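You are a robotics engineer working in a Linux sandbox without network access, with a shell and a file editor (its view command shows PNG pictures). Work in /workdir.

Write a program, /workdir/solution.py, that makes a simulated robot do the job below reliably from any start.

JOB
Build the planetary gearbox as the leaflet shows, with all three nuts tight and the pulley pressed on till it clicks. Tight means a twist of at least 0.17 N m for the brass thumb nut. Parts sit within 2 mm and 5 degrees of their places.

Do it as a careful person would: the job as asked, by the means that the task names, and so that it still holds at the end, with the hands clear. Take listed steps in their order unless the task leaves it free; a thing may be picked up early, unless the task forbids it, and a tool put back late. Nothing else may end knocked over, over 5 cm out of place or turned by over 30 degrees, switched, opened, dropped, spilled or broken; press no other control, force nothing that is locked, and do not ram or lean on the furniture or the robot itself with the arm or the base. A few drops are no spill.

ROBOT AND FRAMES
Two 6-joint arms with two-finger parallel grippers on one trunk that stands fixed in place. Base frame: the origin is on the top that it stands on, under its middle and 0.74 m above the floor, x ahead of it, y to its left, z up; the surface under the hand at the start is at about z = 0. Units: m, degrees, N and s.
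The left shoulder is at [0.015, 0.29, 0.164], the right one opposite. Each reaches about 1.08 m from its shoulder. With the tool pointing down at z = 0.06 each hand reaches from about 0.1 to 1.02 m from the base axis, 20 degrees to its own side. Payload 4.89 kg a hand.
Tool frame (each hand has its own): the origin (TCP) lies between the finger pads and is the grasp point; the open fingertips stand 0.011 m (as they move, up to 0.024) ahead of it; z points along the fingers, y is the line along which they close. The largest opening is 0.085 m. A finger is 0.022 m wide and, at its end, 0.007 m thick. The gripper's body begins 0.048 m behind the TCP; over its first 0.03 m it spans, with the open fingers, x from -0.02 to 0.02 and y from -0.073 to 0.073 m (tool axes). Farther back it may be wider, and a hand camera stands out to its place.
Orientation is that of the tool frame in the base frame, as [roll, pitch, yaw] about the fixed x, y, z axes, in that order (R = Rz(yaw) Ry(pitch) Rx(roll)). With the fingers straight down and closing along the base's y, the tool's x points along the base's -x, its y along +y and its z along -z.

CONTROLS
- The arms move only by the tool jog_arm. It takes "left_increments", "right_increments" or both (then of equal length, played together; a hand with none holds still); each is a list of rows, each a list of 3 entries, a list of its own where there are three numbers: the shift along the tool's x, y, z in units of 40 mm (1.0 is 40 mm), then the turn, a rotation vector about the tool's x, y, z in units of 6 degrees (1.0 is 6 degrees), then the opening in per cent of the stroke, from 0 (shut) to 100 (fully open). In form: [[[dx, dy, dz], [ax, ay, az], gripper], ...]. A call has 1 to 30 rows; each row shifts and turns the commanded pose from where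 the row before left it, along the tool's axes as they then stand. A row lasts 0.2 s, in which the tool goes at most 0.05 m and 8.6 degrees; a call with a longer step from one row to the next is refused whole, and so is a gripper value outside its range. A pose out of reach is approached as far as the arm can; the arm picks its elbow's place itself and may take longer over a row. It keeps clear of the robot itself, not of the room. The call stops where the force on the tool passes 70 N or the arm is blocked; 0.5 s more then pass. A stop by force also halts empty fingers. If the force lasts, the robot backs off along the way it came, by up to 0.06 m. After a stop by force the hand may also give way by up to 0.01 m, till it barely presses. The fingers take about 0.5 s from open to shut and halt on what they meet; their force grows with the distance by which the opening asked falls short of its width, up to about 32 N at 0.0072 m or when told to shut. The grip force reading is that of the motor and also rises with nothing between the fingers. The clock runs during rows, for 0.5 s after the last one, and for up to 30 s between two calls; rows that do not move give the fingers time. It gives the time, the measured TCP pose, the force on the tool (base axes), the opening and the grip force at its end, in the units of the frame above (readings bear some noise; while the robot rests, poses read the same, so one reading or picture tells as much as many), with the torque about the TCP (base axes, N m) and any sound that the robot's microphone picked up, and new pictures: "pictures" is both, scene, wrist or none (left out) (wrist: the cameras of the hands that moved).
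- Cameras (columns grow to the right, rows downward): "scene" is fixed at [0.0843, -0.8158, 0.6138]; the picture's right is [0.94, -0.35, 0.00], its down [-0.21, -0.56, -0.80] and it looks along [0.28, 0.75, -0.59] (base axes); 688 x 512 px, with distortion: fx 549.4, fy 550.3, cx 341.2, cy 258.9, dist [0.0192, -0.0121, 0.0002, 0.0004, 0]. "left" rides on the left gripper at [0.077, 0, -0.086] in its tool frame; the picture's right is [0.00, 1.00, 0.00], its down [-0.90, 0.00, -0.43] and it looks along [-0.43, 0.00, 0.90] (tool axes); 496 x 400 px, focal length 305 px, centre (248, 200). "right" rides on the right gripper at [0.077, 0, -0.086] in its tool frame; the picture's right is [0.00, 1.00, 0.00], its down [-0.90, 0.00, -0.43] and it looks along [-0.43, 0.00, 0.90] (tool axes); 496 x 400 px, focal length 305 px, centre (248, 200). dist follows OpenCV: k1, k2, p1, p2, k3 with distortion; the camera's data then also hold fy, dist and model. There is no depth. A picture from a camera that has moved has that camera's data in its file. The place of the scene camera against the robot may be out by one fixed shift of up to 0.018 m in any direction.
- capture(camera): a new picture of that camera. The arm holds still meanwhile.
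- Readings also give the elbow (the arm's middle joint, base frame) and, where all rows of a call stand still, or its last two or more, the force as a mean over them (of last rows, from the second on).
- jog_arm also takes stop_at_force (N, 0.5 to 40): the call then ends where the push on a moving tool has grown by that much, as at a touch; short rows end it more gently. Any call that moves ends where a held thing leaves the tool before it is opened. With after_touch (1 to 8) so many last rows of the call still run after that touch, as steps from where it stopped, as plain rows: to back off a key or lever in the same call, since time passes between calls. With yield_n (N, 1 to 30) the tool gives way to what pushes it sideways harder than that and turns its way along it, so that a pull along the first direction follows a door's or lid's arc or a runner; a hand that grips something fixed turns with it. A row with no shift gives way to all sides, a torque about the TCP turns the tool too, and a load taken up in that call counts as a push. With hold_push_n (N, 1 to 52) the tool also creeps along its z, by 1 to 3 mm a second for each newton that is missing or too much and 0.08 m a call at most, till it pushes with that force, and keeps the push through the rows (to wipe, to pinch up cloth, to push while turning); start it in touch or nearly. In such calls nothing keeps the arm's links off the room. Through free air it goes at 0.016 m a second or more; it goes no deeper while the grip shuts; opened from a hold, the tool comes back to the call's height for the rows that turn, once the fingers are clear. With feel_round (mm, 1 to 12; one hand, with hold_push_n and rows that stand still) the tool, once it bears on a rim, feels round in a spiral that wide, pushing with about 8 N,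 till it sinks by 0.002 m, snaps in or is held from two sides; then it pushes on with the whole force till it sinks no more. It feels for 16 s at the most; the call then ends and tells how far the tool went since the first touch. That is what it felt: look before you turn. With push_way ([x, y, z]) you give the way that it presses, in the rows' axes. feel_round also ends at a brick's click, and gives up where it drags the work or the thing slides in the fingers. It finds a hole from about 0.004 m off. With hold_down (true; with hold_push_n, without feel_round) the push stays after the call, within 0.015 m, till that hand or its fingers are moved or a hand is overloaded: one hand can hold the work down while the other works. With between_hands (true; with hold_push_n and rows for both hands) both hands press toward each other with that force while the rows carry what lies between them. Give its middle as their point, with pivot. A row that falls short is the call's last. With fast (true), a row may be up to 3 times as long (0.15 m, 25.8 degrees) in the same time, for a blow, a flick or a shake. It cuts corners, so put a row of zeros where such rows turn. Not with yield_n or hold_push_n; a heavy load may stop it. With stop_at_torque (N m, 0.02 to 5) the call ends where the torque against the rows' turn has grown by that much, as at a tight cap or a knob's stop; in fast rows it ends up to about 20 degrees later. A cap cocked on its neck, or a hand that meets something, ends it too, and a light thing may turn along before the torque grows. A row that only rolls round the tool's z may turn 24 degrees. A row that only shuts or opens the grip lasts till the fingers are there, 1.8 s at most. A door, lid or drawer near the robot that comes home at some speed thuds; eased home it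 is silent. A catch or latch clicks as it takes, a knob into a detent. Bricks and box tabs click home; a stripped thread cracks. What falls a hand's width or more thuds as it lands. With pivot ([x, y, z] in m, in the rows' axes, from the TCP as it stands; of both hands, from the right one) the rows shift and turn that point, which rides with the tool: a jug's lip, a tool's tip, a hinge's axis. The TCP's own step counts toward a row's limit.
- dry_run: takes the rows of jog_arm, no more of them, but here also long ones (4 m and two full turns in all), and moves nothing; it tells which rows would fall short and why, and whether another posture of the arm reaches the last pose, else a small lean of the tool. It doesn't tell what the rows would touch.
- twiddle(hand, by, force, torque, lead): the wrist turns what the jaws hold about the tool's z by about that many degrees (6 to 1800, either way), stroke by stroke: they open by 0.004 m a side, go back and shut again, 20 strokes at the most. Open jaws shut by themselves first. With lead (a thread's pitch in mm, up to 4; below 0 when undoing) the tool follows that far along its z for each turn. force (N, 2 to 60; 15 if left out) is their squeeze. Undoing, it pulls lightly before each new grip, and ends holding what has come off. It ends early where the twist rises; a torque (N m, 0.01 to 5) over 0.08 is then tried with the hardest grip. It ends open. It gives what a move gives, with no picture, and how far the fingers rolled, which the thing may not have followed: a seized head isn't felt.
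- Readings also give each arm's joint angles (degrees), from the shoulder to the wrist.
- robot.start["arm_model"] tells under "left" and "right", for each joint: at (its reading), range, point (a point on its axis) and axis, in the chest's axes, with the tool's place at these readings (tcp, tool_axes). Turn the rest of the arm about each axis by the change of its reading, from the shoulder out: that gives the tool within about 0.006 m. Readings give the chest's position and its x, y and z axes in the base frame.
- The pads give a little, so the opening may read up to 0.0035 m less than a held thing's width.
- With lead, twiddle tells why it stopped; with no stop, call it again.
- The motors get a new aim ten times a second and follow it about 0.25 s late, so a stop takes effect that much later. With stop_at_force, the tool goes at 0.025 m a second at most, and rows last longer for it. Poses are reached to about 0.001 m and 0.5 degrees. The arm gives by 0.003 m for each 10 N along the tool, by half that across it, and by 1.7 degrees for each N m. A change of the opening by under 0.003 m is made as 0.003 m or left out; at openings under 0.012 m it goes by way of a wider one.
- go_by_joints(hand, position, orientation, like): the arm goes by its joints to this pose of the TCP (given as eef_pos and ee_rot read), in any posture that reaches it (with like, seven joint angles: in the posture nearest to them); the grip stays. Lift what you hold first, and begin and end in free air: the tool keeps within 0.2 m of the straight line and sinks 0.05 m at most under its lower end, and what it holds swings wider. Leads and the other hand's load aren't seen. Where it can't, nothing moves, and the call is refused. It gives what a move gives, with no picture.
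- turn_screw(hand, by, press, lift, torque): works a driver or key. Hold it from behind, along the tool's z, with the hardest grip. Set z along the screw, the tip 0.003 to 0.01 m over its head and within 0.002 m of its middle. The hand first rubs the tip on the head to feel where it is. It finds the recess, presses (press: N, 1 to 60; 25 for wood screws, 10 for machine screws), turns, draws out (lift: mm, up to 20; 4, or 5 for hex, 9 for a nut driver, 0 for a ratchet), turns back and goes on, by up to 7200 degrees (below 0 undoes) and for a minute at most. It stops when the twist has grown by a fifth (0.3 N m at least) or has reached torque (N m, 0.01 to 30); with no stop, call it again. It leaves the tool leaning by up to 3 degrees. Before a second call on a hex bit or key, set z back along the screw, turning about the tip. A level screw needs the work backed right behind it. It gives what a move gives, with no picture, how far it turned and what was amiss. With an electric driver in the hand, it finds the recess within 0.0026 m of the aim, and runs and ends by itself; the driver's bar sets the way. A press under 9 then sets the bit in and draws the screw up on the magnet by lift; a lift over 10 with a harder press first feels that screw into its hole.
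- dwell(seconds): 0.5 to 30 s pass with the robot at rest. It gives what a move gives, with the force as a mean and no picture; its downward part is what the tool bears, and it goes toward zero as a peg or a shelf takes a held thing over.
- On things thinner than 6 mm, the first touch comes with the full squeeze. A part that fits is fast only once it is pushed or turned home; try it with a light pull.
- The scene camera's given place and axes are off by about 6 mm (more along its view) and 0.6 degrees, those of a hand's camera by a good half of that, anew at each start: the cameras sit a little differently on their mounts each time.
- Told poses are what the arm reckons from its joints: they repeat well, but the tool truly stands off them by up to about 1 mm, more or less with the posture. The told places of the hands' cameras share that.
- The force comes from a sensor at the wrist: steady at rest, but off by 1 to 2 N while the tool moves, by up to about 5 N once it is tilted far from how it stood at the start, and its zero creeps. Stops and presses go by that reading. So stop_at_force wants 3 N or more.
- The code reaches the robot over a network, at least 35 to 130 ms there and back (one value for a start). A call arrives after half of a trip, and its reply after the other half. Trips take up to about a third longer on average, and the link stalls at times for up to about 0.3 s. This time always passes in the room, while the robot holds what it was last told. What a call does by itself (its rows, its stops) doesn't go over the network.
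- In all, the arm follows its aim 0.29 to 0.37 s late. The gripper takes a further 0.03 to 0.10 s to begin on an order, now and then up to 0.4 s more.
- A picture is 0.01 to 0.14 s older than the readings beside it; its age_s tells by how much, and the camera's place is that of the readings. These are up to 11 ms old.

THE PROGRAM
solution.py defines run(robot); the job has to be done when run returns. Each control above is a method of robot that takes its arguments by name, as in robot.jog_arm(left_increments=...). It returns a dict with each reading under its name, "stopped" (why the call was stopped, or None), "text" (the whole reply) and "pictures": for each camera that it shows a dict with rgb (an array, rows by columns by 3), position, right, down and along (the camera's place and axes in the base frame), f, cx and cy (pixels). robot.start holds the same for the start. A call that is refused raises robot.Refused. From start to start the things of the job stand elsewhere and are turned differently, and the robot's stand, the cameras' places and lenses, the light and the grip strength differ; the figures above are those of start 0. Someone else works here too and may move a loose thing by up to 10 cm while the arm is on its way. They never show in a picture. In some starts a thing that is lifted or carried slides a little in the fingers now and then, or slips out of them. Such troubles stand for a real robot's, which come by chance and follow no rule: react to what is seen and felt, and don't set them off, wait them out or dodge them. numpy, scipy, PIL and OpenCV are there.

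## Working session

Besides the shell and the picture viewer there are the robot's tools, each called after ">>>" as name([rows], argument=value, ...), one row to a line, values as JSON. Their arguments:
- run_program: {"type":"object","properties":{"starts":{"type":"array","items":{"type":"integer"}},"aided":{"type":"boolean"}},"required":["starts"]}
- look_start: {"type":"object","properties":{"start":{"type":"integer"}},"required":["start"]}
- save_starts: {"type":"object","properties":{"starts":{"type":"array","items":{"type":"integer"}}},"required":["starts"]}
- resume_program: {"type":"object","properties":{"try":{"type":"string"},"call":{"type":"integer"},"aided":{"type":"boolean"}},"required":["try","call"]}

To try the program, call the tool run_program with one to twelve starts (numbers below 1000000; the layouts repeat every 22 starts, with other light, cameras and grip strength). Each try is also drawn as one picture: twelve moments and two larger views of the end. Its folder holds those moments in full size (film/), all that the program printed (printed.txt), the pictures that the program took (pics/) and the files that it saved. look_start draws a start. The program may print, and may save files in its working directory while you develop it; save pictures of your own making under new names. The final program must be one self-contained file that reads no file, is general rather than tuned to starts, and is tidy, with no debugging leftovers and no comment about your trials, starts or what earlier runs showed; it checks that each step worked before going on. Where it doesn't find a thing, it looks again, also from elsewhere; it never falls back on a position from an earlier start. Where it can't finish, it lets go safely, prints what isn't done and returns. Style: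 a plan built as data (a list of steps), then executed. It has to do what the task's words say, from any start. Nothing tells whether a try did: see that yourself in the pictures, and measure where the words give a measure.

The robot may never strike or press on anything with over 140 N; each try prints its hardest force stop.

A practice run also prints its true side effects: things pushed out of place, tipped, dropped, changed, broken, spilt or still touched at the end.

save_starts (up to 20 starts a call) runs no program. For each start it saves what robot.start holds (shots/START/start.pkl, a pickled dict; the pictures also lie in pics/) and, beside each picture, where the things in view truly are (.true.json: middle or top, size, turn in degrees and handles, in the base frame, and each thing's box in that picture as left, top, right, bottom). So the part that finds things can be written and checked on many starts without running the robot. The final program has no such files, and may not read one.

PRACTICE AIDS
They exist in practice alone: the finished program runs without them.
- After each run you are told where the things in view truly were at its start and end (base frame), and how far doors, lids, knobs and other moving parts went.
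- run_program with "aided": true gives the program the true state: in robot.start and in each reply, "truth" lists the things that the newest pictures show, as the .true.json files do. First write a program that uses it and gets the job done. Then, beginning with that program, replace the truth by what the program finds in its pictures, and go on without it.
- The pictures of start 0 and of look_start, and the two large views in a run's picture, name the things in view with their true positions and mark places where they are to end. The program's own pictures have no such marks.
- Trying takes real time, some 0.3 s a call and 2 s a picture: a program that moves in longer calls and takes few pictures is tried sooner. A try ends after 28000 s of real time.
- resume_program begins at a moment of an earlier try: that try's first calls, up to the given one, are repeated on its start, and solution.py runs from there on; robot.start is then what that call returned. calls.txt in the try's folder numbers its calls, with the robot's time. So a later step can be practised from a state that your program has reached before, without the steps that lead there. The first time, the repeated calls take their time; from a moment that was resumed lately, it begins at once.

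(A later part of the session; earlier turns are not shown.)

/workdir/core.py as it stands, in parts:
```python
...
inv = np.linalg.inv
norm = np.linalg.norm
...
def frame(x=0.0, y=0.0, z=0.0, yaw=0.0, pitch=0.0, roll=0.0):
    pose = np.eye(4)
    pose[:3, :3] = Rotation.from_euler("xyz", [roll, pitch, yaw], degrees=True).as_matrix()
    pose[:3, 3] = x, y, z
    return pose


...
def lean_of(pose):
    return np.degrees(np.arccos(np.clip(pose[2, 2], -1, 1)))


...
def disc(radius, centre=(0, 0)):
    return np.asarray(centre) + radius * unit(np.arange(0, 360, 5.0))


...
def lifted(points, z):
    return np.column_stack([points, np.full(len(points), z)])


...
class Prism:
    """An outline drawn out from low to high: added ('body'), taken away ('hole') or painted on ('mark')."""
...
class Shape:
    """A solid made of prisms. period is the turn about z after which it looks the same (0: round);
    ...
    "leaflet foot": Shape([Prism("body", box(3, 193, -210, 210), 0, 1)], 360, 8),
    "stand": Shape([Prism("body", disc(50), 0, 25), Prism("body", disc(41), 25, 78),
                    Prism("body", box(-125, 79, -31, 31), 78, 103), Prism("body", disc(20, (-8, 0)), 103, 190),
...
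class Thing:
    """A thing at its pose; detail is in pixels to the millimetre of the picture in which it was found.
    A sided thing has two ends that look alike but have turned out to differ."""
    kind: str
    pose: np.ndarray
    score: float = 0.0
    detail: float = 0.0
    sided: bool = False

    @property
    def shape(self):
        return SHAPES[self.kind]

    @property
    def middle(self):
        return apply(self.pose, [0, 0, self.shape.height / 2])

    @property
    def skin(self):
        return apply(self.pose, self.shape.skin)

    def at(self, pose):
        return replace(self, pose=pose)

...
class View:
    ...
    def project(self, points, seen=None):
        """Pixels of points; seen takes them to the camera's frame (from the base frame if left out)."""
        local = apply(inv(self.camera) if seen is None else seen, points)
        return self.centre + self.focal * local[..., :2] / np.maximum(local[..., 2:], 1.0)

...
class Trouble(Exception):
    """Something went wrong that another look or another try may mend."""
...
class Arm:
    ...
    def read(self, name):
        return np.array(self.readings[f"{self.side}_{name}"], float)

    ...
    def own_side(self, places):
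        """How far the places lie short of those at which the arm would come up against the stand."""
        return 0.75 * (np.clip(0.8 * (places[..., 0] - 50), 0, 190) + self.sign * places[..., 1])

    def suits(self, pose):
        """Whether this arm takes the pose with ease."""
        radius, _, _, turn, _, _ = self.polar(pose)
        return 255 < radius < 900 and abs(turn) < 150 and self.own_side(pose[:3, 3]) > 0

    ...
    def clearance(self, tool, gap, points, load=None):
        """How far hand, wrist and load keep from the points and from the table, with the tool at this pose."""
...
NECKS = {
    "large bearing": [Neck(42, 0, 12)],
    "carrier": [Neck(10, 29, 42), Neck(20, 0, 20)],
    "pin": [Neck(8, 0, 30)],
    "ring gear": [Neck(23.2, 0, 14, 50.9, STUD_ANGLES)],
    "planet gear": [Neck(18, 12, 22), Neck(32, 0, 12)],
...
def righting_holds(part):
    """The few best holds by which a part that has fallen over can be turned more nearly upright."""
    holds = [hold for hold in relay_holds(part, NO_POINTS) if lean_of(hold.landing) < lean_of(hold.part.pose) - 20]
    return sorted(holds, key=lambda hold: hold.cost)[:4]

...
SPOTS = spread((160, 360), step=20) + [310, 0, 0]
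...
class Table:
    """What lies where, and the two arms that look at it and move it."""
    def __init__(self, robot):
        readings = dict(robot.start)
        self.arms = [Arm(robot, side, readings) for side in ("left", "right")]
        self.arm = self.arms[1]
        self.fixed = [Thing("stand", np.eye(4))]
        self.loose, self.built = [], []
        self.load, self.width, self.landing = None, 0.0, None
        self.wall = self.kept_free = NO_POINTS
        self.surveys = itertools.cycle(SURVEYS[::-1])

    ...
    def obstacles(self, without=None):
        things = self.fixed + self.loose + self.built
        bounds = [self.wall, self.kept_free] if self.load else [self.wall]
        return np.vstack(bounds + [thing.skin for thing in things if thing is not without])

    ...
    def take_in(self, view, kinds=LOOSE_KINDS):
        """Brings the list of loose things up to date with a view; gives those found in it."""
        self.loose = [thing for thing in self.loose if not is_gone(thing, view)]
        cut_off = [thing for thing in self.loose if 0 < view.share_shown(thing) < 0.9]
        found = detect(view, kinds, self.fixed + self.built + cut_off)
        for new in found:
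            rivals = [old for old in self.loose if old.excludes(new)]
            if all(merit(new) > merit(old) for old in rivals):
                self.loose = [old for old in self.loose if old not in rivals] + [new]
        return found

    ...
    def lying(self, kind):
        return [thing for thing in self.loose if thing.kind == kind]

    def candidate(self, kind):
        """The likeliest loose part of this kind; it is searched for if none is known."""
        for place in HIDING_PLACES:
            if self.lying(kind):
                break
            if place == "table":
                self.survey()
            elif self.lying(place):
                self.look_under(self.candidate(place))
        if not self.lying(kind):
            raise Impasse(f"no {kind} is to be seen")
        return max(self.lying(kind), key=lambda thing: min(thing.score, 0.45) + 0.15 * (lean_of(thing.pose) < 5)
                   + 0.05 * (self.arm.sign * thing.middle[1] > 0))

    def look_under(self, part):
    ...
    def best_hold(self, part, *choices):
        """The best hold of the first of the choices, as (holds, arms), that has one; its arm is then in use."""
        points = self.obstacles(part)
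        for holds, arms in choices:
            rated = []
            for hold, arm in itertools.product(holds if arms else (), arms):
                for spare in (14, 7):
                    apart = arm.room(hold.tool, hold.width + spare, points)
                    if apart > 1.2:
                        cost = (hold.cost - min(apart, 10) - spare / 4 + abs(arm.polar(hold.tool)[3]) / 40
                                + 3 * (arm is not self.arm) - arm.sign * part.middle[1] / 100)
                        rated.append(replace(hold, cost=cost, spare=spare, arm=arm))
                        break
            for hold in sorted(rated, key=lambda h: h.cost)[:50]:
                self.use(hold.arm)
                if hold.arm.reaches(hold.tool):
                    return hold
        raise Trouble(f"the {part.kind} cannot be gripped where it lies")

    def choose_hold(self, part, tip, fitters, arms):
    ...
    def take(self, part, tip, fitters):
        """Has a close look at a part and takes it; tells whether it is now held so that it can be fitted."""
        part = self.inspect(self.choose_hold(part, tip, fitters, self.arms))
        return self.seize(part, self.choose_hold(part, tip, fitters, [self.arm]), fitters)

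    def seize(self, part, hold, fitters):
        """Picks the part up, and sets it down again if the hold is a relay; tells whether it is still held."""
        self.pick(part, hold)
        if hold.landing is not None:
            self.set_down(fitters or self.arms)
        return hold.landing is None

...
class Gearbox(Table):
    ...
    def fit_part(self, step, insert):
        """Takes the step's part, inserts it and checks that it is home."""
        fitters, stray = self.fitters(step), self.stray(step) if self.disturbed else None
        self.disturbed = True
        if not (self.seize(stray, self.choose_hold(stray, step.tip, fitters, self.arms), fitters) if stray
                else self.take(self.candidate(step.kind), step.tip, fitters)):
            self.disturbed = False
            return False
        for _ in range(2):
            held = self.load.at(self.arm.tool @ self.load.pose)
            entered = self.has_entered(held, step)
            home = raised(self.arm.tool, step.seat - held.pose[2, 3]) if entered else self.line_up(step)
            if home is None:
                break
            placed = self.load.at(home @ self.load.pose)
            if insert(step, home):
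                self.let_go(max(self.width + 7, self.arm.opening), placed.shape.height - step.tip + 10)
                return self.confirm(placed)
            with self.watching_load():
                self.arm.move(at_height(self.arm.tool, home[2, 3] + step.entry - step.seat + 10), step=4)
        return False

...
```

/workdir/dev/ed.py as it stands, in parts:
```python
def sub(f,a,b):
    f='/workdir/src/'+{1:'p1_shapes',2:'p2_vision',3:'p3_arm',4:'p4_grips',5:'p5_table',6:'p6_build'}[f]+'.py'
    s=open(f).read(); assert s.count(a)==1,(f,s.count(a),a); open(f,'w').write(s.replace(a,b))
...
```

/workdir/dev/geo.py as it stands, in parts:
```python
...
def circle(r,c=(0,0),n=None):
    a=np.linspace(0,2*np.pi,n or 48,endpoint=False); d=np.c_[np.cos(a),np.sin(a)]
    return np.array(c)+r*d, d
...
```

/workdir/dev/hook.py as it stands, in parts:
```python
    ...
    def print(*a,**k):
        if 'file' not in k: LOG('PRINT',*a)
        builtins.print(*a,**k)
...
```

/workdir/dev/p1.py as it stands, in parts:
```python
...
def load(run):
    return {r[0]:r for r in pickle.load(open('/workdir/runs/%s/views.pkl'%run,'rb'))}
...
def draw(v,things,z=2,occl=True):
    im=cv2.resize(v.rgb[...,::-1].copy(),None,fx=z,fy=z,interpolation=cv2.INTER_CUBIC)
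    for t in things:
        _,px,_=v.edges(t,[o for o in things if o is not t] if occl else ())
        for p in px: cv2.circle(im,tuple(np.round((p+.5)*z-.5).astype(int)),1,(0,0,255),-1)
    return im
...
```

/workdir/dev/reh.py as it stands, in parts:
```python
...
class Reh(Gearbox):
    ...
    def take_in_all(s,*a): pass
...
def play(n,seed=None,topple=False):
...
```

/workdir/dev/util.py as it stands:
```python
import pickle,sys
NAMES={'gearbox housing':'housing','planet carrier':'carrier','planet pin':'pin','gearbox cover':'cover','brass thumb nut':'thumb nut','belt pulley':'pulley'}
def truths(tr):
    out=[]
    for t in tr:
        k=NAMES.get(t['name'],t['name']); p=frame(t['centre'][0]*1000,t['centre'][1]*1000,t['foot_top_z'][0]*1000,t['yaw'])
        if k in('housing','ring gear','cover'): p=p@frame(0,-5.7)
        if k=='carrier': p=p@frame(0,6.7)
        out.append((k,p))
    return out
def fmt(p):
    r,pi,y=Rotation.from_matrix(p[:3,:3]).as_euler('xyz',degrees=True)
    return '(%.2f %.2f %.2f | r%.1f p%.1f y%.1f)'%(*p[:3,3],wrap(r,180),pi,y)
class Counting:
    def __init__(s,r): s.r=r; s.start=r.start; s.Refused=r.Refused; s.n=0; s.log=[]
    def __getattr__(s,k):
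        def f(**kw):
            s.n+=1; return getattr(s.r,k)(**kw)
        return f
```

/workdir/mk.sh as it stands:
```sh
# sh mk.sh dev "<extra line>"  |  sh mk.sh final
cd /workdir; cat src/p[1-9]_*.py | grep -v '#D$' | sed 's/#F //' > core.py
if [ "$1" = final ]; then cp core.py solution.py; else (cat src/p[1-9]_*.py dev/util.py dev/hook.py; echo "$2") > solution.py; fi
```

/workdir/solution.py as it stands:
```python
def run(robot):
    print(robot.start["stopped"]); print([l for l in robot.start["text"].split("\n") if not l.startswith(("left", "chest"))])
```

View /workdir/v/sv.png

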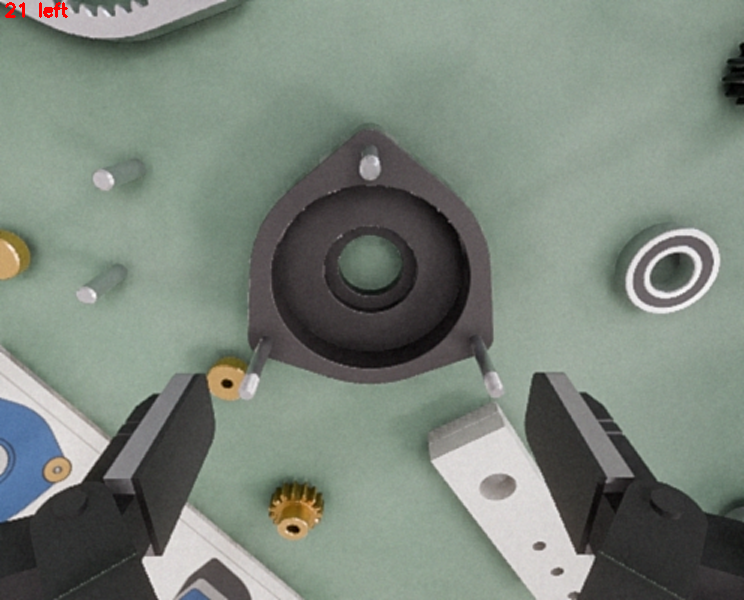

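```bash
cd /workdir && cat dev/sv.py; cat dev/reh.py; cat dev/p1.py; python3 - <<'E'
import pickle
V=pickle.load(open('/workdir/runs/034_start727/views.pkl','rb'))
print([(v[0],v[1],v[3][:3,3].round().tolist()) for v in V[:10]])
E
```

```text
# python dev/sv.py run n1 n2 ... [-s scale] -> v/sv.png
import pickle,sys,numpy as np,cv2
a=sys.argv[1:]; sc=1.0
if '-s' in a: i=a.index('-s'); sc=float(a[i+1]); del a[i:i+2]
V=pickle.load(open('/workdir/runs/%s/views.pkl'%a[0],'rb')); ns=list(map(int,a[1:]))
if not ns: print([(v[0],v[1][0]) for v in V]); sys.exit()
ims=[]
for v in V:
    if v[0] in ns:
        im=cv2.resize(v[2][...,::-1].copy(),None,fx=sc,fy=sc,interpolation=cv2.INTER_CUBIC); cv2.putText(im,'%d %s'%(v[0],v[1]),(4,16),0,0.6,(0,0,255),2); ims.append(im)
w=3 if sc<=1 else 2
while len(ims)%w and len(ims)>w: ims.append(ims[0]*0)
cv2.imwrite('/workdir/v/sv.png',np.vstack([np.hstack(ims[i:i+w]) for i in range(0,len(ims),w)]))
# offline rehearsal of the planning with perfect sight: python reh.py [layouts] [-d seed] (seed: parts moved / toppled)
import sys; sys.path[:0]=['/workdir','/workdir/dev']
import core, pickle, glob, re, time, os
from core import *
exec(open('/workdir/dev/util.py').read())
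LAY=pickle.load(open('/workdir/dev/layouts.pkl','rb'))
EXTRA={0:(592,-62,0,310,170),1:(581,130,2,310,220),2:(602,-84,0,310,170),3:(614,-10,1,310,170),4:(614,5,0,310,220),5:(606,97,2,310,270),6:(536,118,-1,260,270),7:(610,-11,-1,310,170),8:(608,-26,3.5,310,170),9:(606,-55,0,310,170),10:(609,75,-3,310,270),11:(571,-38,0,260,220),12:(602,-15,-5,310,220),13:(602,-40,0,310,170),14:(613,123,-1,310,270),15:(618,76,1,310,220),16:(604,56,-5,310,220),17:(608,61,-4,310,270),18:(610,0,0,310,220),19:(570,0,0,260,270),20:(562,64,-2,260,220),21:(538,108,0,260,320)}
PUL={8:(462,-240),13:(168,-193),16:(441,-80),17:(422,-24)}
MORE={}
class Rob:
    class Refused(Exception): pass
    def dry_run(s,**k): return dict(text='every row is in reach')
def put(arm,T):
    ro,pi,y=Rotation.from_matrix(T[:3,:3]).as_euler('xyz',degrees=True)
    arm.readings[arm.side+'_ee_rot']=[ro,pi,y]; arm.readings[arm.side+'_eef_pos']=T[:3,3]/1000
G=None; NOTE=[]; CHECK=False
def jog(self,*poses,**o):
    if self.opening>0: self.readings[self.side+'_grip_width']=self.opening/1000
    if CHECK and len(poses)>2:
        pts=G.obstacles(); way=[self.tool,*poses]
        worst=min(self.clearance(between(a,b,s),self.gap,pts,G.load)[0] for a,b in zip(way[1:],way[2:]) for s in (.5,1))
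        rad=min(self.polar(p)[0] for p in way); own=min(self.own_side(p[:3,3]) for p in way); top=max(p[2,3] for p in way)
        if worst<2 or rad<240 or own<-15 or top>380: NOTE.append('<path %.0f r%.0f o%.0f z%.0f>'%(worst,rad,own,top))
    if poses: put(self,poses[-1])
    if self.opening==0: self.readings[self.side+'_grip_width']=getattr(G,'want',0)/1000
    return dict(stopped=None)
Arm.jog=jog; import types; Arm.look=lambda s,*p,**o:(s.move(*p),types.SimpleNamespace(tool=s.tool))[1]
class Reh(Gearbox):
    def inspect(s,hold):
        part=hold.part
        s.look_from(s.station(hold) if hasattr(s,'station') else nudged(hold.tool, part.middle - hold.tool[:3, 3]) @ frame(-25, 0, -85 - part.shape.radius / 2))
        return min(s.loose,key=lambda t:norm(t.middle-part.middle))
    def pick(s,part,hold):
        s.want=hold.width; NOTE.append(s.arm.side[0]+('' if hold.landing is None else '~%d'%round(180-lean_of(hold.tool)))+('' if part.kind==s.now else '(%s)'%part.kind)); super().pick(part,hold)
    def stray(s,k): return None
    def measure(s,v): return True
    def confirm(s,p): s.built.append(p); s.put_on_record(); return True
    def push_home(s,step,home):
        put(s.arm,home); a=s.arm.clearance(home,s.width+7,np.vstack([t.skin for t in s.fixed+s.loose]))[0]
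        if a<3: NOTE.append('<seat %.0f>'%a)
        return True
    run_down=push_home
    def press(s,step): return True
    def survey_views(s,st): return []
    def take_in_all(s,*a): pass
core.relocate=lambda t,*a:t; core.in_fingers=lambda t,v:(t,True)
core.print=lambda *a:NOTE.append('[%s]'%a[0][:50]) if not NOTE or a[0][:50] not in NOTE[-1] else None
def world(n):
    global G
    r=Rob(); r.start=pickle.load(open('/workdir/shots/%d/start.pkl'%n,'rb')); G=g=Reh(r)
    lx,ly,lw,rx,ry=EXTRA[n]; foot=frame(lx,ly,0,lw)@frame(-96.5)
    g.fixed+=[Thing('leaflet',foot@frame(pitch=-63)),Thing('leaflet foot',foot)]
    g.wall = spread((700, 250), (Y, Z), 30) + [g.fixed[-1].skin[:, 0].max() + 10, 0, 250]
    for t,(k,p) in zip(LAY[n],truths(LAY[n])):
        if k in NECKS or k=='housing':
            if t['tilt']>5: p=nudged(SHAPES[k].resting(-57,t['yaw']),[*p[:2,3],0])
            g.loose.append(Thing(k,p,.7))
    if n in PUL: g.loose.append(Thing('pulley',frame(*PUL[n]),.7))
    g.loose+=[Thing(k,frame(x,y),.7) for k,x,y in MORE.get(n,[])]+[Thing('shaft rest',frame(rx,ry,0,90),.8)]
    for a in g.arms: put(a,tool_down(450,a.sign*600,300,180+a.sign*40))
    return g
def disturb(g,kind,rng,topple):
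    t=g.candidate(kind)
    if kind=='housing': return
    pts=g.obstacles(t); tree=cKDTree(pts[pts[:,2]<70,:2])
    for _ in range(200):
        sh=t.shape; roll=rng.choice(sh.falls) if topple and sh.falls else 0
        c=t.middle[:2]+rng.uniform(20,100)*unit(rng.uniform(0,360)); u=t.at(nudged(sh.resting(roll,rng.uniform(0,360)),[*c,0]))
        if tree.query(u.skin[:,:2])[0].min()>4 and not any(o.covers(u.middle) for o in g.loose+g.built+g.fixed[2:] if o is not t) and c[0]>0 and min(norm(c-a.base) for a in g.arms)>130:
            t.pose=u.pose; NOTE.append('{%d,%d r%d}'%(*c,roll)); return
def play(n,seed=None,topple=False):
    g=world(n); out=[]; rng=np.random.default_rng([n,seed or 0])
    for k,step in enumerate(PLAN[1:-1]):
        NOTE.clear(); g.now=step.kind
        if seed is not None: disturb(g,step.kind,rng,topple)
        try: g.carry_out(step); ok=True
        except Impasse as e:
            ok=False
            if g.load: g.loose.append(g.load.at(g.arm.tool@g.load.pose)); NOTE.append('HELD')
            t=g.loose[-1] if g.load else g.candidate(step.kind); NOTE.append('FAIL@%d,%d'%tuple(t.middle[:2])); g.load=None
            pickle.dump((n,k,[[(x.kind,x.pose,x.score) for x in L] for L in (g.fixed,g.loose,g.built)]),open('/workdir/v/fail_%d_%s_%d.pkl'%(n,seed,k),'wb'))
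            g.loose.remove(t); g.built.append(Thing(step.kind,g.seat_of(step)))
        s=''.join(NOTE)
        if seed is None and len(s)>1 or not ok or '<' in s: out.append('%d:%s'%(k,s))
    return ' '.join(out)
if __name__=='__main__':
    a=sys.argv[1:]; seed=None; top='-t' in a; CHECK='-c' in a; a=[x for x in a if x not in('-t','-c')]
    if '-d' in a: i=a.index('-d'); seed=int(a[i+1]); del a[i:i+2]
    for n in map(int,a) if a else range(22):
        t=time.time(); s=play(n,seed,top); print(n,s,'(%.0fs)'%(time.time()-t),flush=True)
import sys,pickle,time; sys.path[:0]=['/workdir','/workdir/dev']
import solution as core; from solution import *
core.LOG=print
exec(open('/workdir/dev/util.py').read())
def V(r):
    return View(dict(rgb=r[2],f=305.,cx=248.,cy=200.),r[3],r[4],r[5])
def load(run):
    return {r[0]:r for r in pickle.load(open('/workdir/runs/%s/views.pkl'%run,'rb'))}
def state(run,k):
    S=pickle.load(open('/workdir/runs/%s/state%d.pkl'%(run,k),'rb'))
    return {n:[Thing(*t) for t in S[n]] for n in('fixed','loose','built')}
def draw(v,things,z=2,occl=True):
    im=cv2.resize(v.rgb[...,::-1].copy(),None,fx=z,fy=z,interpolation=cv2.INTER_CUBIC)
    for t in things:
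        _,px,_=v.edges(t,[o for o in things if o is not t] if occl else ())
        for p in px: cv2.circle(im,tuple(np.round((p+.5)*z-.5).astype(int)),1,(0,0,255),-1)
    return im
core.fmt=fmt
[(4, 'left', [470.0, 230.0, 300.0]), (5, 'left', [311.0, 230.0, 300.0]), (6, 'left', [170.0, 169.0, 300.0]), (7, 'left', [180.0, 150.0, 271.0]), (9, 'right', [471.0, -231.0, 300.0]), (10, 'right', [310.0, -230.0, 299.0]), (11, 'right', [170.0, -170.0, 301.0]), (12, 'right', [180.0, -150.0, 270.0]), (13, 'right', [303.0, 28.0, 119.0]), (14, 'right', [322.0, 33.0, 204.0])]
```

```bash
cd /workdir && sh mk.sh dev "" && python3 - <<'E'
import sys; sys.path[:0]=['/workdir/dev']
from p1 import *
L=load('034_start727'); ims=[]
S=pickle.load(open('/workdir/runs/034_start727/state1.pkl','rb'))
for n in (6,7):
    v=V(L[n]); v.mount=S['left'][0]
    im=draw(v,[Thing('pin',frame(19.2,361.8))],z=1.5,occl=False)
    for r in (75,100,120):
        for p in v.project(lifted(disc(r,(60,420)),0)): cv2.circle(im,tuple(np.round(p*1.5).astype(int)),1,(255,0,0),-1)
    ims.append(im)
cv2.imwrite('/workdir/v/a.png',np.hstack(ims))
E
```

```text
(no output)
```

View /workdir/v/a.png

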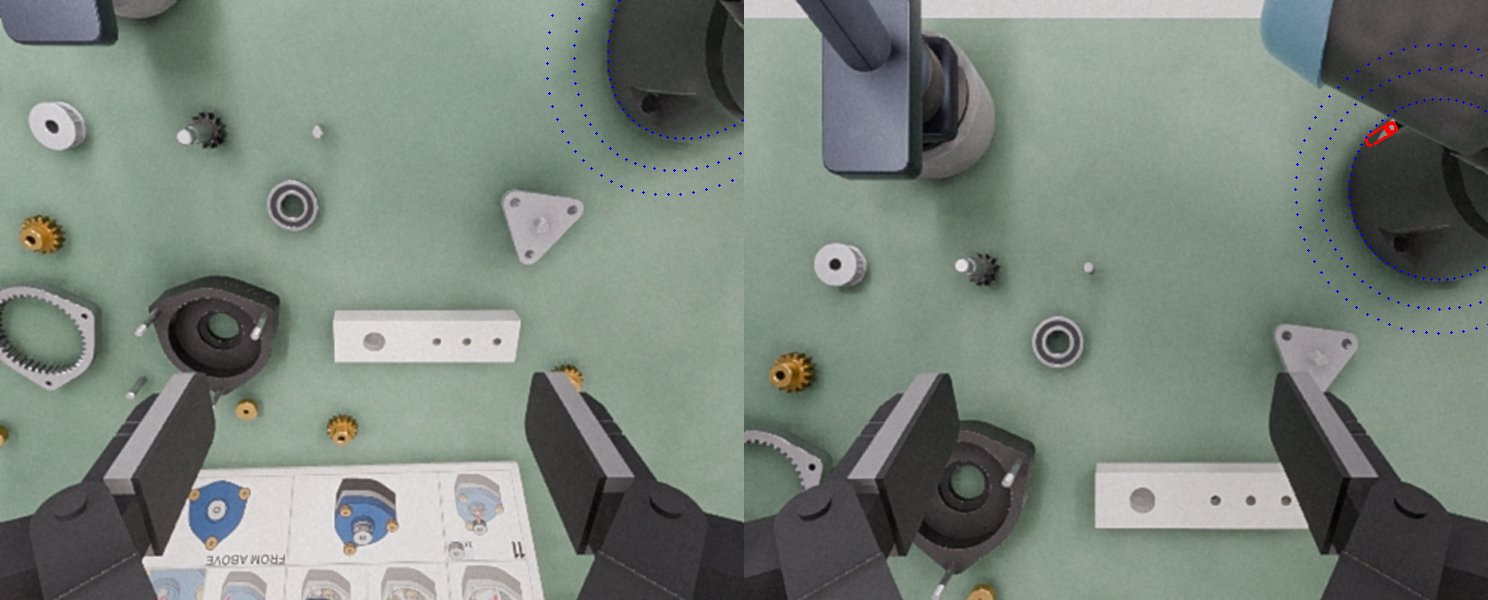

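```bash
cd /workdir && cat dev/ed.py && (for s in 1 2; do timeout 280 python3 dev/reh.py -d $s -t 0 1 2 3 4 5 6 7 > v/reh_before_$s.txt 2>&1 & done; wait; grep -h -o "^[0-9]* \|[0-9]*:{[^}]*}[^ ]*\[[^F]*FAIL@[0-9,-]*" v/reh_before_*.txt | cut -c1-200 | tr '\n' ' '); nproc
```

```text
def sub(f,a,b):
    f='/workdir/src/'+{1:'p1_shapes',2:'p2_vision',3:'p3_arm',4:'p4_grips',5:'p5_table',6:'p6_build'}[f]+'.py'
    s=open(f).read(); assert s.count(a)==1,(f,s.count(a),a); open(f,'w').write(s.replace(a,b))
def cut(f,a,b,new):
    f='/workdir/src/'+{1:'p1_shapes',2:'p2_vision',3:'p3_arm',4:'p4_grips',5:'p5_table',6:'p6_build'}[f]+'.py'
    s=open(f).read(); assert s.count(a)==1,(f,s.count(a),a); i=s.index(a); j=s.index(b,i+1) if b else len(s); open(f,'w').write(s[:i]+new+s[j:])
                                                                                            2
```

```bash
cd /workdir && cat v/reh_before_1.txt | cut -c1-400 | tail -30
```

```text
Traceback (most recent call last):
  File "/workdir/dev/reh.py", line 90, in <module>
    t=time.time(); s=play(n,seed,top); print(n,s,'(%.0fs)'%(time.time()-t),flush=True)
                     ~~~~^^^^^^^^^^^^
  File "/workdir/dev/reh.py", line 75, in play
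    if seed is not None: disturb(g,step.kind,rng,topple)
                         ~~~~~~~^^^^^^^^^^^^^^^^^^^^^^^^
  File "/workdir/dev/reh.py", line 63, in disturb
    t=g.candidate(kind)
  File "/workdir/core.py", line 1288, in candidate
    self.look_under(self.candidate(place))
    ~~~~~~~~~~~~~~~^^^^^^^^^^^^^^^^^^^^^^^
  File "/workdir/core.py", line 1298, in look_under
    self.look_near(part.middle)
    ~~~~~~~~~~~~~~^^^^^^^^^^^^^
  File "/workdir/core.py", line 1318, in look_near
    self.take_in(self.look_from(self.arm.overlook(point)))
    ~~~~~~~~~~~~^^^^^^^^^^^^^^^^^^^^^^^^^^^^^^^^^^^^^^^^^^
  File "/workdir/core.py", line 1204, in take_in
    self.loose = [thing for thing in self.loose if not is_gone(thing, view)]
                                                       ~~~~~~~^^^^^^^^^^^^^
  File "/workdir/core.py", line 659, in is_gone
    solid = view.paint(thing) > 0
            ^^^^^^^^^^
AttributeError: 'types.SimpleNamespace' object has no attribute 'paint'
```

```bash
cd /workdir && cat > /tmp/e.py <<'E'
from ed import *
sub(1,'''    "stand": Shape(''','''    "arm's foot": Shape([Prism("body", disc(77), 0, 90)]),
    "stand": Shape(''')
sub(1,'''    A sided thing has two ends that look alike but have turned out to differ."""''',
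'''    A sided thing has two ends that look alike but have turned out to differ; a stuck one could not be gripped."""''')
sub(1,'''    sided: bool = False
''','''    sided: bool = False
    stuck: bool = False
''')
sub(5,'''        self.loose, self.built = [], []
''','''        self.feet = [Thing("arm's foot", frame(*arm.base)) for arm in self.arms]
        self.loose, self.built = [], []
''')
sub(5,'''self.fixed + self.built + cut_off)''','''self.feet + self.fixed + self.built + cut_off)''')
sub(5,'''                   + 0.05 * (self.arm.sign * thing.middle[1] > 0))
''','''                   + 0.05 * (self.arm.sign * thing.middle[1] > 0) - thing.stuck)
''')
sub(5,'''                    return hold
        raise Trouble(''','''                    return hold
        part.stuck = True
        raise Trouble(''')
sub(5,'''    def seize(self, part, hold, fitters):''','''    def fetch(self, kind, tip, fitters):
        """Takes a part of this kind. If all that are known are stuck, takes away a neighbour that hems one in, or
        else forgets them, so that they are searched for anew."""
        part = self.candidate(kind)
        if not part.stuck:
            return self.take(part, tip, fitters)
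        outline = cKDTree(part.skin[:, :2])
        gaps = {t: outline.query(t.skin[:, :2])[0].min() for t in self.loose if t.kind in NECKS and not t.stuck}
        if min(gaps.values(), default=np.inf) < 40:
            part.stuck, self.kept_free = False, lifted(disc(part.shape.radius + 30, part.middle[:2]), 0)
            self.take(min(gaps, key=gaps.get), 0, [])
        else:
            self.loose = [thing for thing in self.loose if thing.kind != kind]
        return False

    def seize(self, part, hold, fitters):''')
sub(6,'''else self.take(self.candidate(step.kind), step.tip, fitters)):''','''else self.fetch(step.kind, step.tip, fitters)):''')
E
PYTHONPATH=dev python3 /tmp/e.py && sh mk.sh dev "" && python3 - <<'E'
p='/workdir/dev/reh.py'; s=open(p).read()
s=s.replace("    def take_in_all(s,*a): pass\n","""    def take_in_all(s,*a): NOTE.append('S'); s.loose+=[replace(t,stuck=False) for t in s.forgot]; s.forgot=[]
    def look_near(s,*a): pass
    forgot=[]
    def fetch(s,kind,*a):
        old=list(s.loose)
        if os.environ.get('OLD'):
            for t in old: t.stuck=False
        was=s.candidate(kind).stuck; r=super().fetch(kind,*a)
        if was and not s.lying(kind): s.forgot=[t for t in old if t.kind==kind]
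        return r
""")
s=s.replace("if seed is not None: disturb","if seed is not None and step.kind in NECKS: disturb")
s=s.replace("if seed is None and len(s)>1 or not ok or '<' in s:","if seed is None and len(s)>1 or not ok or '<' in s or '[' in s:")
s=s.replace("core.print=lambda *a:NOTE.append('[%s]'%a[0][:50]) if not NOTE or a[0][:50] not in NOTE[-1] else None","core.print=lambda *a:NOTE.append('[%s]'%a[0].split(': ')[1][4:22]) if not NOTE or a[0].split(': ')[1][4:22] not in NOTE[-1] else None")
open(p,'w').write(s)
E
(for s in 1 2; do timeout 500 python3 dev/reh.py -d $s -t > v/reh_after_$s.txt 2>&1 & done; wait; cut -c1-500 v/reh_after_*.txt)
```

```text
0  (31s)
1  (51s)
2 2:{295,68 r90}l~30[e is no free spot ]HELDFAIL@295,68 (39s)
3 6:{364,-82 r90}[pin cannot be grip]S[pin cannot be grip]S[pin cannot be grip]S[pin cannot be grip]S[pin cannot be grip]S[pin cannot be grip]S[pin cannot be grip]S[pin cannot be grip]SFAIL@364,-82 (27s)
4  (36s)
5  (37s)
6  (41s)
7  (27s)
8  (32s)
9 14:{353,-440 r44}[thumb nut cannot b]r (40s)
10  (33s)
11  (55s)
12  (42s)
0  (35s)
1 14:{356,-25 r44}[thumb nut cannot b]r~30r (37s)
2  (38s)
3  (40s)
4  (32s)
5 16:{410,-56 r90}[small bearing cann]S[small bearing cann]S[small bearing cann]S[small bearing cann]S[small bearing cann]S[small bearing cann]S[small bearing cann]S[small bearing cann]SFAIL@410,-56 (60s)
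6  (34s)
7 2:{85,15 r90}[large bearing cann]l~0(planet gear)[large bearing cann]S[large bearing cann]S[large bearing cann]S[large bearing cann]S[large bearing cann]S[large bearing cann]S[large bearing cann]SFAIL@85,15 (34s)
8  (40s)
9  (33s)
10  (38s)
11  (43s)
```

```bash
cd /workdir && cat > /tmp/t.py <<'E'
import sys; sys.path[:0]=['/workdir/dev']
import reh; from reh import *
_sd=Table.set_down
def sd(self,fitters):
    try: return _sd(self,fitters)
    except Trouble:
        arm, load, points = self.arm, self.load, self.obstacles()
        print(arm.side,'tool',fmt(arm.tool),'load',fmt(load.pose),'landing',fmt(self.landing), 'lean',180-lean_of(self.landing@inv(load.pose)))
        away = norm((SPOTS - (arm.tool @ load.pose)[:3, 3])[:, :2], axis=1)
        room = cKDTree(points[:, :2]).query(SPOTS[:, :2])[0] - load.shape.radius
        ease = np.minimum(np.max([a.ease(SPOTS) for a in fitters], axis=0), arm.own_side(SPOTS))
        costs = away - 8 * np.minimum(room, 40) + 1e3 * (room < 12) + 1e3 * (ease < 20) + 300 * (away < 35)
        for k in np.argsort(costs)[:60:3]:
            T=[frame(*SPOTS[k], yaw)@ self.landing @ inv(load.pose) for yaw in range(0,360,30)]
            print(SPOTS[k],round(costs[k]),[np.round(arm.clearance(t,self.width+12,points),1).tolist() for t in T if arm.suits(t)][:5])
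        sys.exit()
Table.set_down=sd
print(play(2,1,True))
E
python3 /tmp/t.py
```

```text
left tool (298.30 84.31 38.86 | r0.0 p30.0 y81.4) load (-10.20 0.00 26.51 | r60.0 p0.0 y-90.0) landing (0.00 0.00 0.00 | r0.0 p0.0 y171.4) lean 59.999999999999986
[210.  60.   0.] -235 [[0.0, 2.3], [0.0, 2.3], [0.0, 2.3], [0.0, 2.3], [0.0, 2.3]]
[230. 100.   0.] -221 [[0.0, 2.3], [0.0, 2.3], [0.0, 2.3], [0.0, 2.3], [0.0, 2.3]]
[390.  40.   0.] -203 [[0.0, 2.3], [0.0, 2.3], [0.0, 2.3], [0.0, 2.3], [0.0, 2.3]]
[210. 100.   0.] -196 [[0.0, 2.3], [0.0, 2.3], [0.0, 2.3], [0.0, 2.3], [0.0, 2.3]]
[230. 160.   0.] -179 [[0.0, 2.3], [0.0, 2.3], [0.0, 2.3], [0.0, 2.3], [0.0, 2.3]]
[210. 120.   0.] -173 [[2.6, 2.3], [0.0, 2.3], [0.0, 2.3], [0.0, 2.3], [0.0, 2.3]]
[230. 180.   0.] -162 [[0.0, 2.3], [0.0, 2.3], [0.0, 2.3], [0.0, 2.3], [0.0, 2.3]]
[410.  60.   0.] -139 [[0.0, 2.3], [0.0, 2.3], [0.0, 2.3], [0.0, 2.3], [0.0, 2.3]]
[470. 180.   0.] -109 [[0.0, 2.3], [0.0, 2.3], [0.0, 2.3], [0.0, 2.3], [0.0, 2.3]]
[470. 200.   0.] -97 [[0.0, 2.3], [0.0, 2.3], [0.0, 2.3], [0.0, 2.3], [0.0, 2.3]]
[250.  80.   0.] -92 [[0.0, 2.3], [0.0, 2.3], [0.0, 2.3], [0.0, 2.3], [0.0, 2.3]]
[250. 100.   0.] -78 [[0.0, 2.3], [0.0, 2.3], [0.0, 2.3], [0.0, 2.3], [0.0, 2.3]]
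[190. 160.   0.] -75 [[0.0, 2.3], [0.0, 2.3], [0.0, 2.3], [0.0, 2.3], [0.0, 2.3]]
[250. 120.   0.] -64 [[0.0, 2.3], [0.0, 2.3], [0.0, 2.3], [0.0, 2.3], [0.0, 2.3]]
[450. 100.   0.] -57 [[1.5, 2.3], [0.0, 2.3], [0.0, 2.3], [0.0, 2.3], [0.0, 2.3]]
[370.  20.   0.] -56 [[0.0, 2.3], [0.0, 2.3], [0.0, 2.3], [0.0, 2.3], [0.0, 2.3]]
[470. 160.   0.] -41 [[0.0, 2.3], [0.0, 2.3], [0.0, 2.3], [0.0, 2.3], [0.0, 2.3]]
[410.  40.   0.] -37 [[0.0, 2.3], [0.0, 2.3], [0.0, 2.3], [0.0, 2.3], [0.0, 2.3]]
[470. 240.   0.] -35 [[9.2, 2.3], [0.0, 2.3], [0.0, 2.3], [0.0, 2.3], [0.0, 2.3]]
[190. 140.   0.] -31 [[0.0, 2.3], [0.0, 2.3], [0.1, 2.3], [0.0, 2.3], [0.0, 2.3]]
```

```bash
cd /workdir && cat > /tmp/e.py <<'E'
from ed import *
sub(5,'''        costs = away - 8 * np.minimum(room, 40) + 1e3 * (room < 12) + 1e3 * (ease < 20) + 300 * (away < 35)
        next_holds, rated = righting_holds(load.at(self.landing)), []
        for k, yaw in itertools.product(np.argsort(costs)[:24], range(0, 360, 30)):
            spot = frame(*SPOTS[k], yaw)
''','''        costs = away - 8 * np.minimum(room, 40) + 1e3 * (ease < 20) + 300 * (away < 35)
        order, next_holds, rated = [k for k in np.argsort(costs) if room[k] > 12], righting_holds(load.at(self.landing)), []
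        for tried, (k, yaw) in enumerate(itertools.product(order, range(0, 360, 30))):
            if tried >= 300 and len(rated) >= 20:
                break
            spot = frame(*SPOTS[k], yaw)
''')
sub(5,'''        order, next_holds, rated = [k for k in np.argsort(costs) if room[k] > 12], righting_holds(load.at(self.landing)), []
''','''        order = [k for k in np.argsort(costs) if room[k] > 12]
        next_holds, rated = righting_holds(load.at(self.landing)), []
''')
E
PYTHONPATH=dev python3 /tmp/e.py && sh mk.sh dev "" && (timeout 560 python3 dev/reh.py -c > v/reh_c.txt 2>&1 & timeout 560 python3 dev/reh.py -d 1 -t 2 13 14 15 16 17 18 19 20 21 > v/reh_after_3.txt 2>&1; wait; cut -c1-400 v/reh_c.txt v/reh_after_3.txt)
```

```text
0 3:l~25l<path 0 r562 o122 z140> 11:l<path 0 r562 o75 z137> 13:r~25r~25r (14s)
1 3:l~25l<path 0 r461 o109 z140> 11:l<path 0 r402 o164 z137> 12:r~25r (14s)
2 3:l<path 0 r508 o61 z140> 4:l~25l 11:r<path 0 r455 o100 z137> 12:r~25r 14:r~25r (14s)
3 2:l~25l 3:l~45l<path 0 r524 o55 z140> 10:l~25l 11:l<path 0 r523 o116 z137> 12:r~25r 13:r~25r (18s)
4 3:l<path 0 r450 o181 z140> 4:l~35l~25l 11:r~25r<path 0 r536 o104 z137> 13:r~25r (15s)
5 3:l~25l<path 0 r502 o81 z140> 10:l~25l 11:r~25r<path 1 r499 o143 z137> (17s)
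6 2:l~25l 3:l~25l<path 0 r504 o105 z140> 4:l~25l 8:l~25l 11:l<path 0 r504 o133 z137> 16:r~35r (22s)
7 2:r~25r 3:l<path 0 r506 o105 z140> 4:l~25l 11:r<path 1 r492 o104 z137> 15:r~35r (15s)
8 0:r~0(carrier)l~0(pin)l 3:l<path 0 r335 o172 z140> 7:r<path 30 r566 o-18 z141> 8:<path 30 r494 o-18 z141>r<path 30 r566 o-18 z141><path 30 r566 o-18 z141> 11:l<path 0 r335 o173 z137> 12:r<path 30 r560 o-18 z161><path 30 r566 o-18 z161> 14:r<path 30 r521 o-18 z161><path 30 r566 o-18 z161> 16:r<path 30 r560 o-18 z161><path 30 r566 o-18 z161> 17:r<path 30 r560 o-18 z166><path 30 r566 o-18 z166> (21
9 3:l<path 0 r511 o65 z140> 11:r~25r<path 1 r453 o167 z137> 15:r~25r 16:r~35r (15s)
10 3:l~25l<path 0 r464 o117 z140> 5:l~25l 9:l~25l 11:r<path 1 r540 o108 z137> (20s)
11 3:l~25l<path 0 r461 o99 z140> 6:l~35l 11:r<path 0 r478 o56 z137> 12:r~25r 17:r~25r (21s)
12 2:[large bearing cann]l~25(carrier)l~25l 3:l<path 0 r437 o131 z140> 11:r<path 0 r477 o33 z137> 16:r~25r (16s)
13 2:l~35l 3:l<path 0 r486 o13 z140> 11:r~25r<path 0 r382 o117 z137> 13:r~25r 17:r~25r (15s)
14 3:r<path 0 r538 o30 z140> 6:l~25l 10:l~25l 11:l<path 0 r424 o126 z137> 13:r~25r 14:r~25r (16s)
15 1:r~0(small bearing) 3:l<path 0 r508 o21 z140> 6:l~25r 11:r<path 1 r365 o132 z137> (14s)
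16 2:l~25l 3:l<path 0 r513 o121 z140> 6:l~25l 9:l~25l~25l 11:l<path 0 r513 o169 z137> 13:<path 19 r367 o45 z401>r<path 8 r342 o45 z401> 14:r~25r (22s)
17 3:l<path 0 r416 o137 z140> 11:l<path 1 r416 o101 z137> 16:r~25r (11s)
18 3:l<path 0 r497 o72 z140> 8:l~25l 11:r~25r<path 1 r461 o151 z137> (16s)
19 2:l~25l 3:l~25l<path 0 r410 o126 z140> 5:l~25l 11:l<path 1 r410 o83 z137> 12:r~25r 16:<path 20 r306 o52 z393>r (20s)
20 3:l~25l<path 0 r455 o138 z140> 10:l~35l 11:r<path 2 r470 o118 z137> 12:r~25r 13:r~25r (19s)
21 2:l~25l 3:l<path 0 r346 o205 z140> 8:l<path 2 r481 o427 z353> 10:l~35l 11:l<path 0 r346 o201 z137> 12:r~25r (15s)
2  (34s)
13  (24s)
14  (48s)
15  (42s)
16  (45s)
17 9:{400,270 r180}[planet gear cannot]l~45l~45l (38s)
18  (61s)
19  (58s)
20  (40s)
21  (33s)
```

```bash
cd /workdir && cat > /tmp/e.py <<'E'
from ed import *
sub(5,'''        return max(self.lying(kind), key=lambda thing: min(thing.score, 0.45) + 0.15 * (lean_of(thing.pose) < 5)
                   + 0.05 * (self.arm.sign * thing.middle[1] > 0) - thing.stuck)
''','''        return max(self.lying(kind), key=lambda thing: min(thing.score, 0.45) + thing.score / 20 - thing.stuck
                   + 0.15 * (lean_of(thing.pose) < 5) + 0.05 * (self.arm.sign * thing.middle[1] > 0))
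''')
sub(5,'''            self.look_near(part.middle)
            raise Trouble(f"the fingers did not''','''            self.look_near(part.middle)
            for thing in self.lying(part.kind):
                thing.stuck |= norm(thing.middle - part.middle) < 5
            raise Trouble(f"the fingers did not''')
E
PYTHONPATH=dev python3 /tmp/e.py && sh mk.sh dev "" && cat dev/survey.py && grep -h -B3 -A3 "did not get hold" runs/03[01]*/log.txt runs/029*/log.txt | grep "hold \|grip\|found\|PRINT" | cut -c1-260 | head -60
```

```text
# first surveys of logged runs against the true layouts: missing and phantom things
import sys,glob,os; sys.path.insert(0,'/workdir/dev')
from p1 import *
from multiprocessing import Pool
core.LOG=lambda *a:0
def one(run):
    S=pickle.load(open(run+'/state1.pkl','rb')); D=load(os.path.basename(run)); t0=time.process_time()
    recs=[r for n,r in sorted(D.items())][:8]
    T=Table.__new__(Table); T.fixed=[Thing(*t) for t in S['fixed']]; T.loose=[]; T.built=[]
    T.take_in_all([View(dict(rgb=r[2],f=305.,cx=248.,cy=200.),r[3],S[r[1]][0],r[5]) for r in recs])
    return os.path.basename(run),[(t.kind,t.middle.round(),round(lean_of(t.pose)),round(t.score,2)) for t in T.loose],time.process_time()-t0
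if __name__=='__main__':
    runs=[r for r in sorted(glob.glob('/workdir/runs/029*')+glob.glob('/workdir/runs/03[01]*')) if os.path.exists(r+'/state1.pkl') and os.path.exists(r+'/views.pkl')]
    with Pool(2) as p: out=p.map(one,runs)
    pickle.dump(out,open(sys.argv[1],'wb'))
    from collections import Counter
    want=Counter({k:3 if k in('pin','planet gear','thumb nut') else 1 for k in LOOSE_KINDS})
    for run,L,t in out:
        have=Counter(x[0] for x in L); print(run,'%.0fs'%t,'missing',dict(want-have),'extra',dict(have-want),[(x[0],x[2],x[3]) for x in L if x[2]>5 or x[3]<.4])
[117 416s 109r] hold left (148.71 39.81 55.20 | r0.0 p0.0 y131.4) 10 14 direct part (148.71 39.81 0.00 | r0.0 p0.0 y56.4)
[120 422s 109r] grip 0.0 21.1 err (-0.26 0.43 -0.80 | r0.0 p0.0 y0.1) None
[123 428s 111r] found [('carrier', '(205.53 48.27 8.28 | r-57.0 p1.3 y-74.0)', np.float64(0.49)), ('pulley', '(180.07 -34.34 0.00 | r0.0 p0.0 y0.1)', np.float64(0.77)), ('small bearing', '(112.74 -121.54 0.00 | r0.0 p0.0 y1.3)', np.float64(0.79)), ('sun gear',
[123 428s 111r] PRINT While trying to seat the carrier: the fingers did not get hold of the carrier.
[341 1165s 465r] hold left (419.11 68.93 42.01 | r0.0 p0.0 y146.4) 42 14 direct part (419.11 68.93 0.00 | r0.0 p0.0 y41.4)
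[344 1171s 465r] grip 0.0 32.2 err (-0.09 -0.34 0.21 | r-0.1 p-0.2 y-0.0) None
[347 1177s 465r] found [('cover', '(419.48 68.46 0.00 | r0.0 p0.0 y40.8)', np.float64(0.37))]
[347 1177s 465r] PRINT While trying to seat the cover: the fingers did not get hold of the cover.
[354 1234s 521r] hold left (419.33 69.57 42.01 | r0.0 p0.0 y146.8) 42 14 direct part (419.33 69.57 0.00 | r0.0 p0.0 y41.8)
[357 1240s 521r] grip 0.0 31.3 err (0.21 -0.47 -0.39 | r0.0 p0.0 y0.0) None
[360 1246s 521r] found [('cover', '(419.67 68.55 0.00 | r0.0 p0.0 y40.9)', np.float64(0.37))]
[360 1246s 521r] PRINT While trying to seat the cover: the fingers did not get hold of the cover.
[367 1303s 578r] hold left (418.90 68.70 42.01 | r0.0 p0.0 y145.5) 42 14 direct part (418.90 68.70 0.00 | r0.0 p0.0 y40.5)
[370 1309s 578r] grip 0.0 32.4 err (0.17 0.24 0.01 | r-0.1 p-0.1 y0.1) None
[373 1315s 578r] found [('cover', '(419.38 68.56 0.00 | r0.0 p0.0 y41.1)', np.float64(0.37)), ('thumb nut', '(463.48 -173.89 0.00 | r0.0 p0.0 y0.1)', np.float64(0.75))]
[373 1315s 578r] PRINT While trying to seat the cover: the fingers did not get hold of the cover.
[380 1372s 638r] hold left (419.46 69.18 42.01 | r0.0 p0.0 y147.0) 42 14 direct part (419.46 69.18 0.00 | r0.0 p0.0 y42.0)
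[383 1378s 638r] grip 0.0 32.7 err (-0.29 -0.74 0.21 | r0.0 p-0.3 y-0.2) None
[386 1384s 638r] found [('cover', '(419.41 68.55 0.00 | r0.0 p0.0 y41.1)', np.float64(0.37))]
[386 1384s 638r] PRINT While trying to seat the cover: the fingers did not get hold of the cover.
[393 1441s 696r] hold left (418.91 68.47 42.01 | r0.0 p0.0 y145.6) 42 14 direct part (418.91 68.47 0.00 | r0.0 p0.0 y40.6)
[396 1448s 696r] grip 0.0 28.9 err (0.28 0.22 -0.29 | r0.1 p0.0 y0.4) None
[399 1454s 696r] found [('cover', '(419.67 68.82 0.00 | r0.0 p0.0 y40.8)', np.float64(0.36))]
[399 1454s 696r] PRINT While trying to seat the cover: the fingers did not get hold of the cover.
[406 1511s 754r] hold left (419.18 69.10 42.01 | r0.0 p0.0 y146.7) 42 14 direct part (419.18 69.10 0.00 | r0.0 p0.0 y41.7)
[409 1517s 754r] grip 0.0 32.2 err (0.15 -0.46 0.71 | r0.0 p0.1 y0.1) None
[412 1523s 754r] found [('cover', '(419.96 68.35 0.00 | r0.0 p0.0 y41.1)', np.float64(0.37))]
[412 1523s 754r] PRINT While trying to seat the cover: the fingers did not get hold of the cover.
[419 1580s 812r] hold left (419.14 68.91 42.01 | r0.0 p0.0 y146.4) 42 14 direct part (419.14 68.91 0.00 | r0.0 p0.0 y41.4)
[422 1586s 812r] grip 0.0 31.9 err (0.14 0.13 0.01 | r0.1 p0.3 y-0.3) None
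[425 1592s 812r] found [('cover', '(419.98 68.61 0.00 | r0.0 p0.0 y40.8)', np.float64(0.37))]
[425 1592s 812r] PRINT While trying to seat the cover: the fingers did not get hold of the cover.
[432 1649s 868r] hold left (419.17 69.05 42.01 | r0.0 p0.0 y146.7) 42 14 direct part (419.17 69.05 0.00 | r0.0 p0.0 y41.7)
[435 1655s 868r] grip 0.0 32.0 err (0.03 -0.44 0.21 | r0.1 p0.3 y-0.1) None
[438 1661s 868r] found [('cover', '(419.86 68.41 0.00 | r0.0 p0.0 y41.2)', np.float64(0.36))]
[438 1661s 868r] PRINT While trying to seat the cover: the fingers did not get hold of the cover.
[445 1718s 928r] hold left (419.30 69.34 42.01 | r0.0 p0.0 y146.4) 42 14 direct part (419.30 69.34 0.00 | r0.0 p0.0 y41.4)
[448 1725s 928r] grip 0.0 30.9 err (0.23 0.16 0.41 | r0.3 p0.0 y-0.3) None
[451 1731s 928r] found [('cover', '(420.73 69.07 0.00 | r0.0 p0.0 y42.3)', np.float64(0.37))]
[451 1731s 928r] PRINT While trying to seat the cover: the fingers did not get hold of the cover.
[458 1788s 987r] hold left (418.76 68.53 42.01 | r0.0 p0.0 y145.5) 42 14 direct part (418.76 68.53 0.00 | r0.0 p0.0 y40.5)
[461 1794s 987r] grip 0.0 28.4 err (-0.38 0.22 -0.29 | r0.0 p-0.1 y0.1) None
[464 1800s 987r] found [('cover', '(419.54 68.60 0.00 | r0.0 p0.0 y40.9)', np.float64(0.37)), ('thumb nut', '(463.95 -174.01 0.00 | r0.0 p0.0 y0.0)', np.float64(0.77))]
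[464 1800s 987r] PRINT While trying to seat the cover: the fingers did not get hold of the cover.
[471 1857s 1044r] hold left (419.30 69.11 42.01 | r0.0 p0.0 y146.7) 42 14 direct part (419.30 69.11 0.00 | r0.0 p0.0 y41.7)
[474 1863s 1044r] grip 0.0 32.0 err (-0.65 0.29 0.51 | r-0.2 p0.0 y-0.0) None
[477 1870s 1044r] found [('cover', '(419.65 68.56 -0.00 | r0.0 p0.0 y41.1)', np.float64(0.37))]
[477 1870s 1044r] PRINT While trying to seat the cover: the fingers did not get hold of the cover.
[477 1870s 1044r] PRINT Stopped: no attempt to seat the cover worked. Not done: seat the cover, screw the thumb nut, screw the thumb nut, screw the thumb nut, seat the small bearing, seat the pulley, press the pulley.
[314 1162s 156r] hold right (181.32 -44.08 27.92 | r0.0 p0.0 y-120.7) 22 14 relay part (181.32 -44.08 0.00 | r0.0 p0.0 y-0.7)
[317 1170s 156r] grip 14.0 38.1 err (0.74 0.05 -0.28 | r0.2 p0.1 y-0.4) None
[320 1176s 156r] found [('small bearing', '(237.67 -185.15 0.00 | r0.0 p0.0 y1.2)', np.float64(0.74)), ('thumb nut', '(176.23 -39.20 10.90 | r-90.0 p0.0 y59.3)', np.float64(0.42))]
[320 1176s 156r] PRINT While trying to screw the thumb nut: the fingers did not get hold of the thumb nut.
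[393 1518s 188r] grip 0.0 30.5 err (-0.29 0.78 -3.80 | r0.2 p0.1 y0.1) None
[396 1524s 188r] found [('small bearing', '(229.66 25.58 0.00 | r0.0 p0.0 y0.6)', np.float64(0.85))]
[396 1524s 188r] PRINT While trying to seat the small bearing: the fingers did not get hold of the small bearing.
[324 1239s 224r] hold right (329.04 -360.05 29.92 | r0.0 p0.0 y164.2) 22 14 direct part (329.04 -360.05 0.00 | r0.0 p0.0 y-0.8)
[327 1244s 224r] grip 0.0 31.5 err (-0.35 -0.26 -0.08 | r0.1 p0.1 y-0.1) None
[330 1250s 224r] found [('pulley', '(452.37 -143.45 0.00 | r0.0 p0.0 y1.5)', np.float64(0.7)), ('thumb nut', '(363.04 -323.68 0.00 | r0.0 p0.0 y-0.4)', np.float64(0.78))]
[330 1250s 224r] PRINT While trying to screw the thumb nut: the fingers did not get hold of the thumb nut.
```

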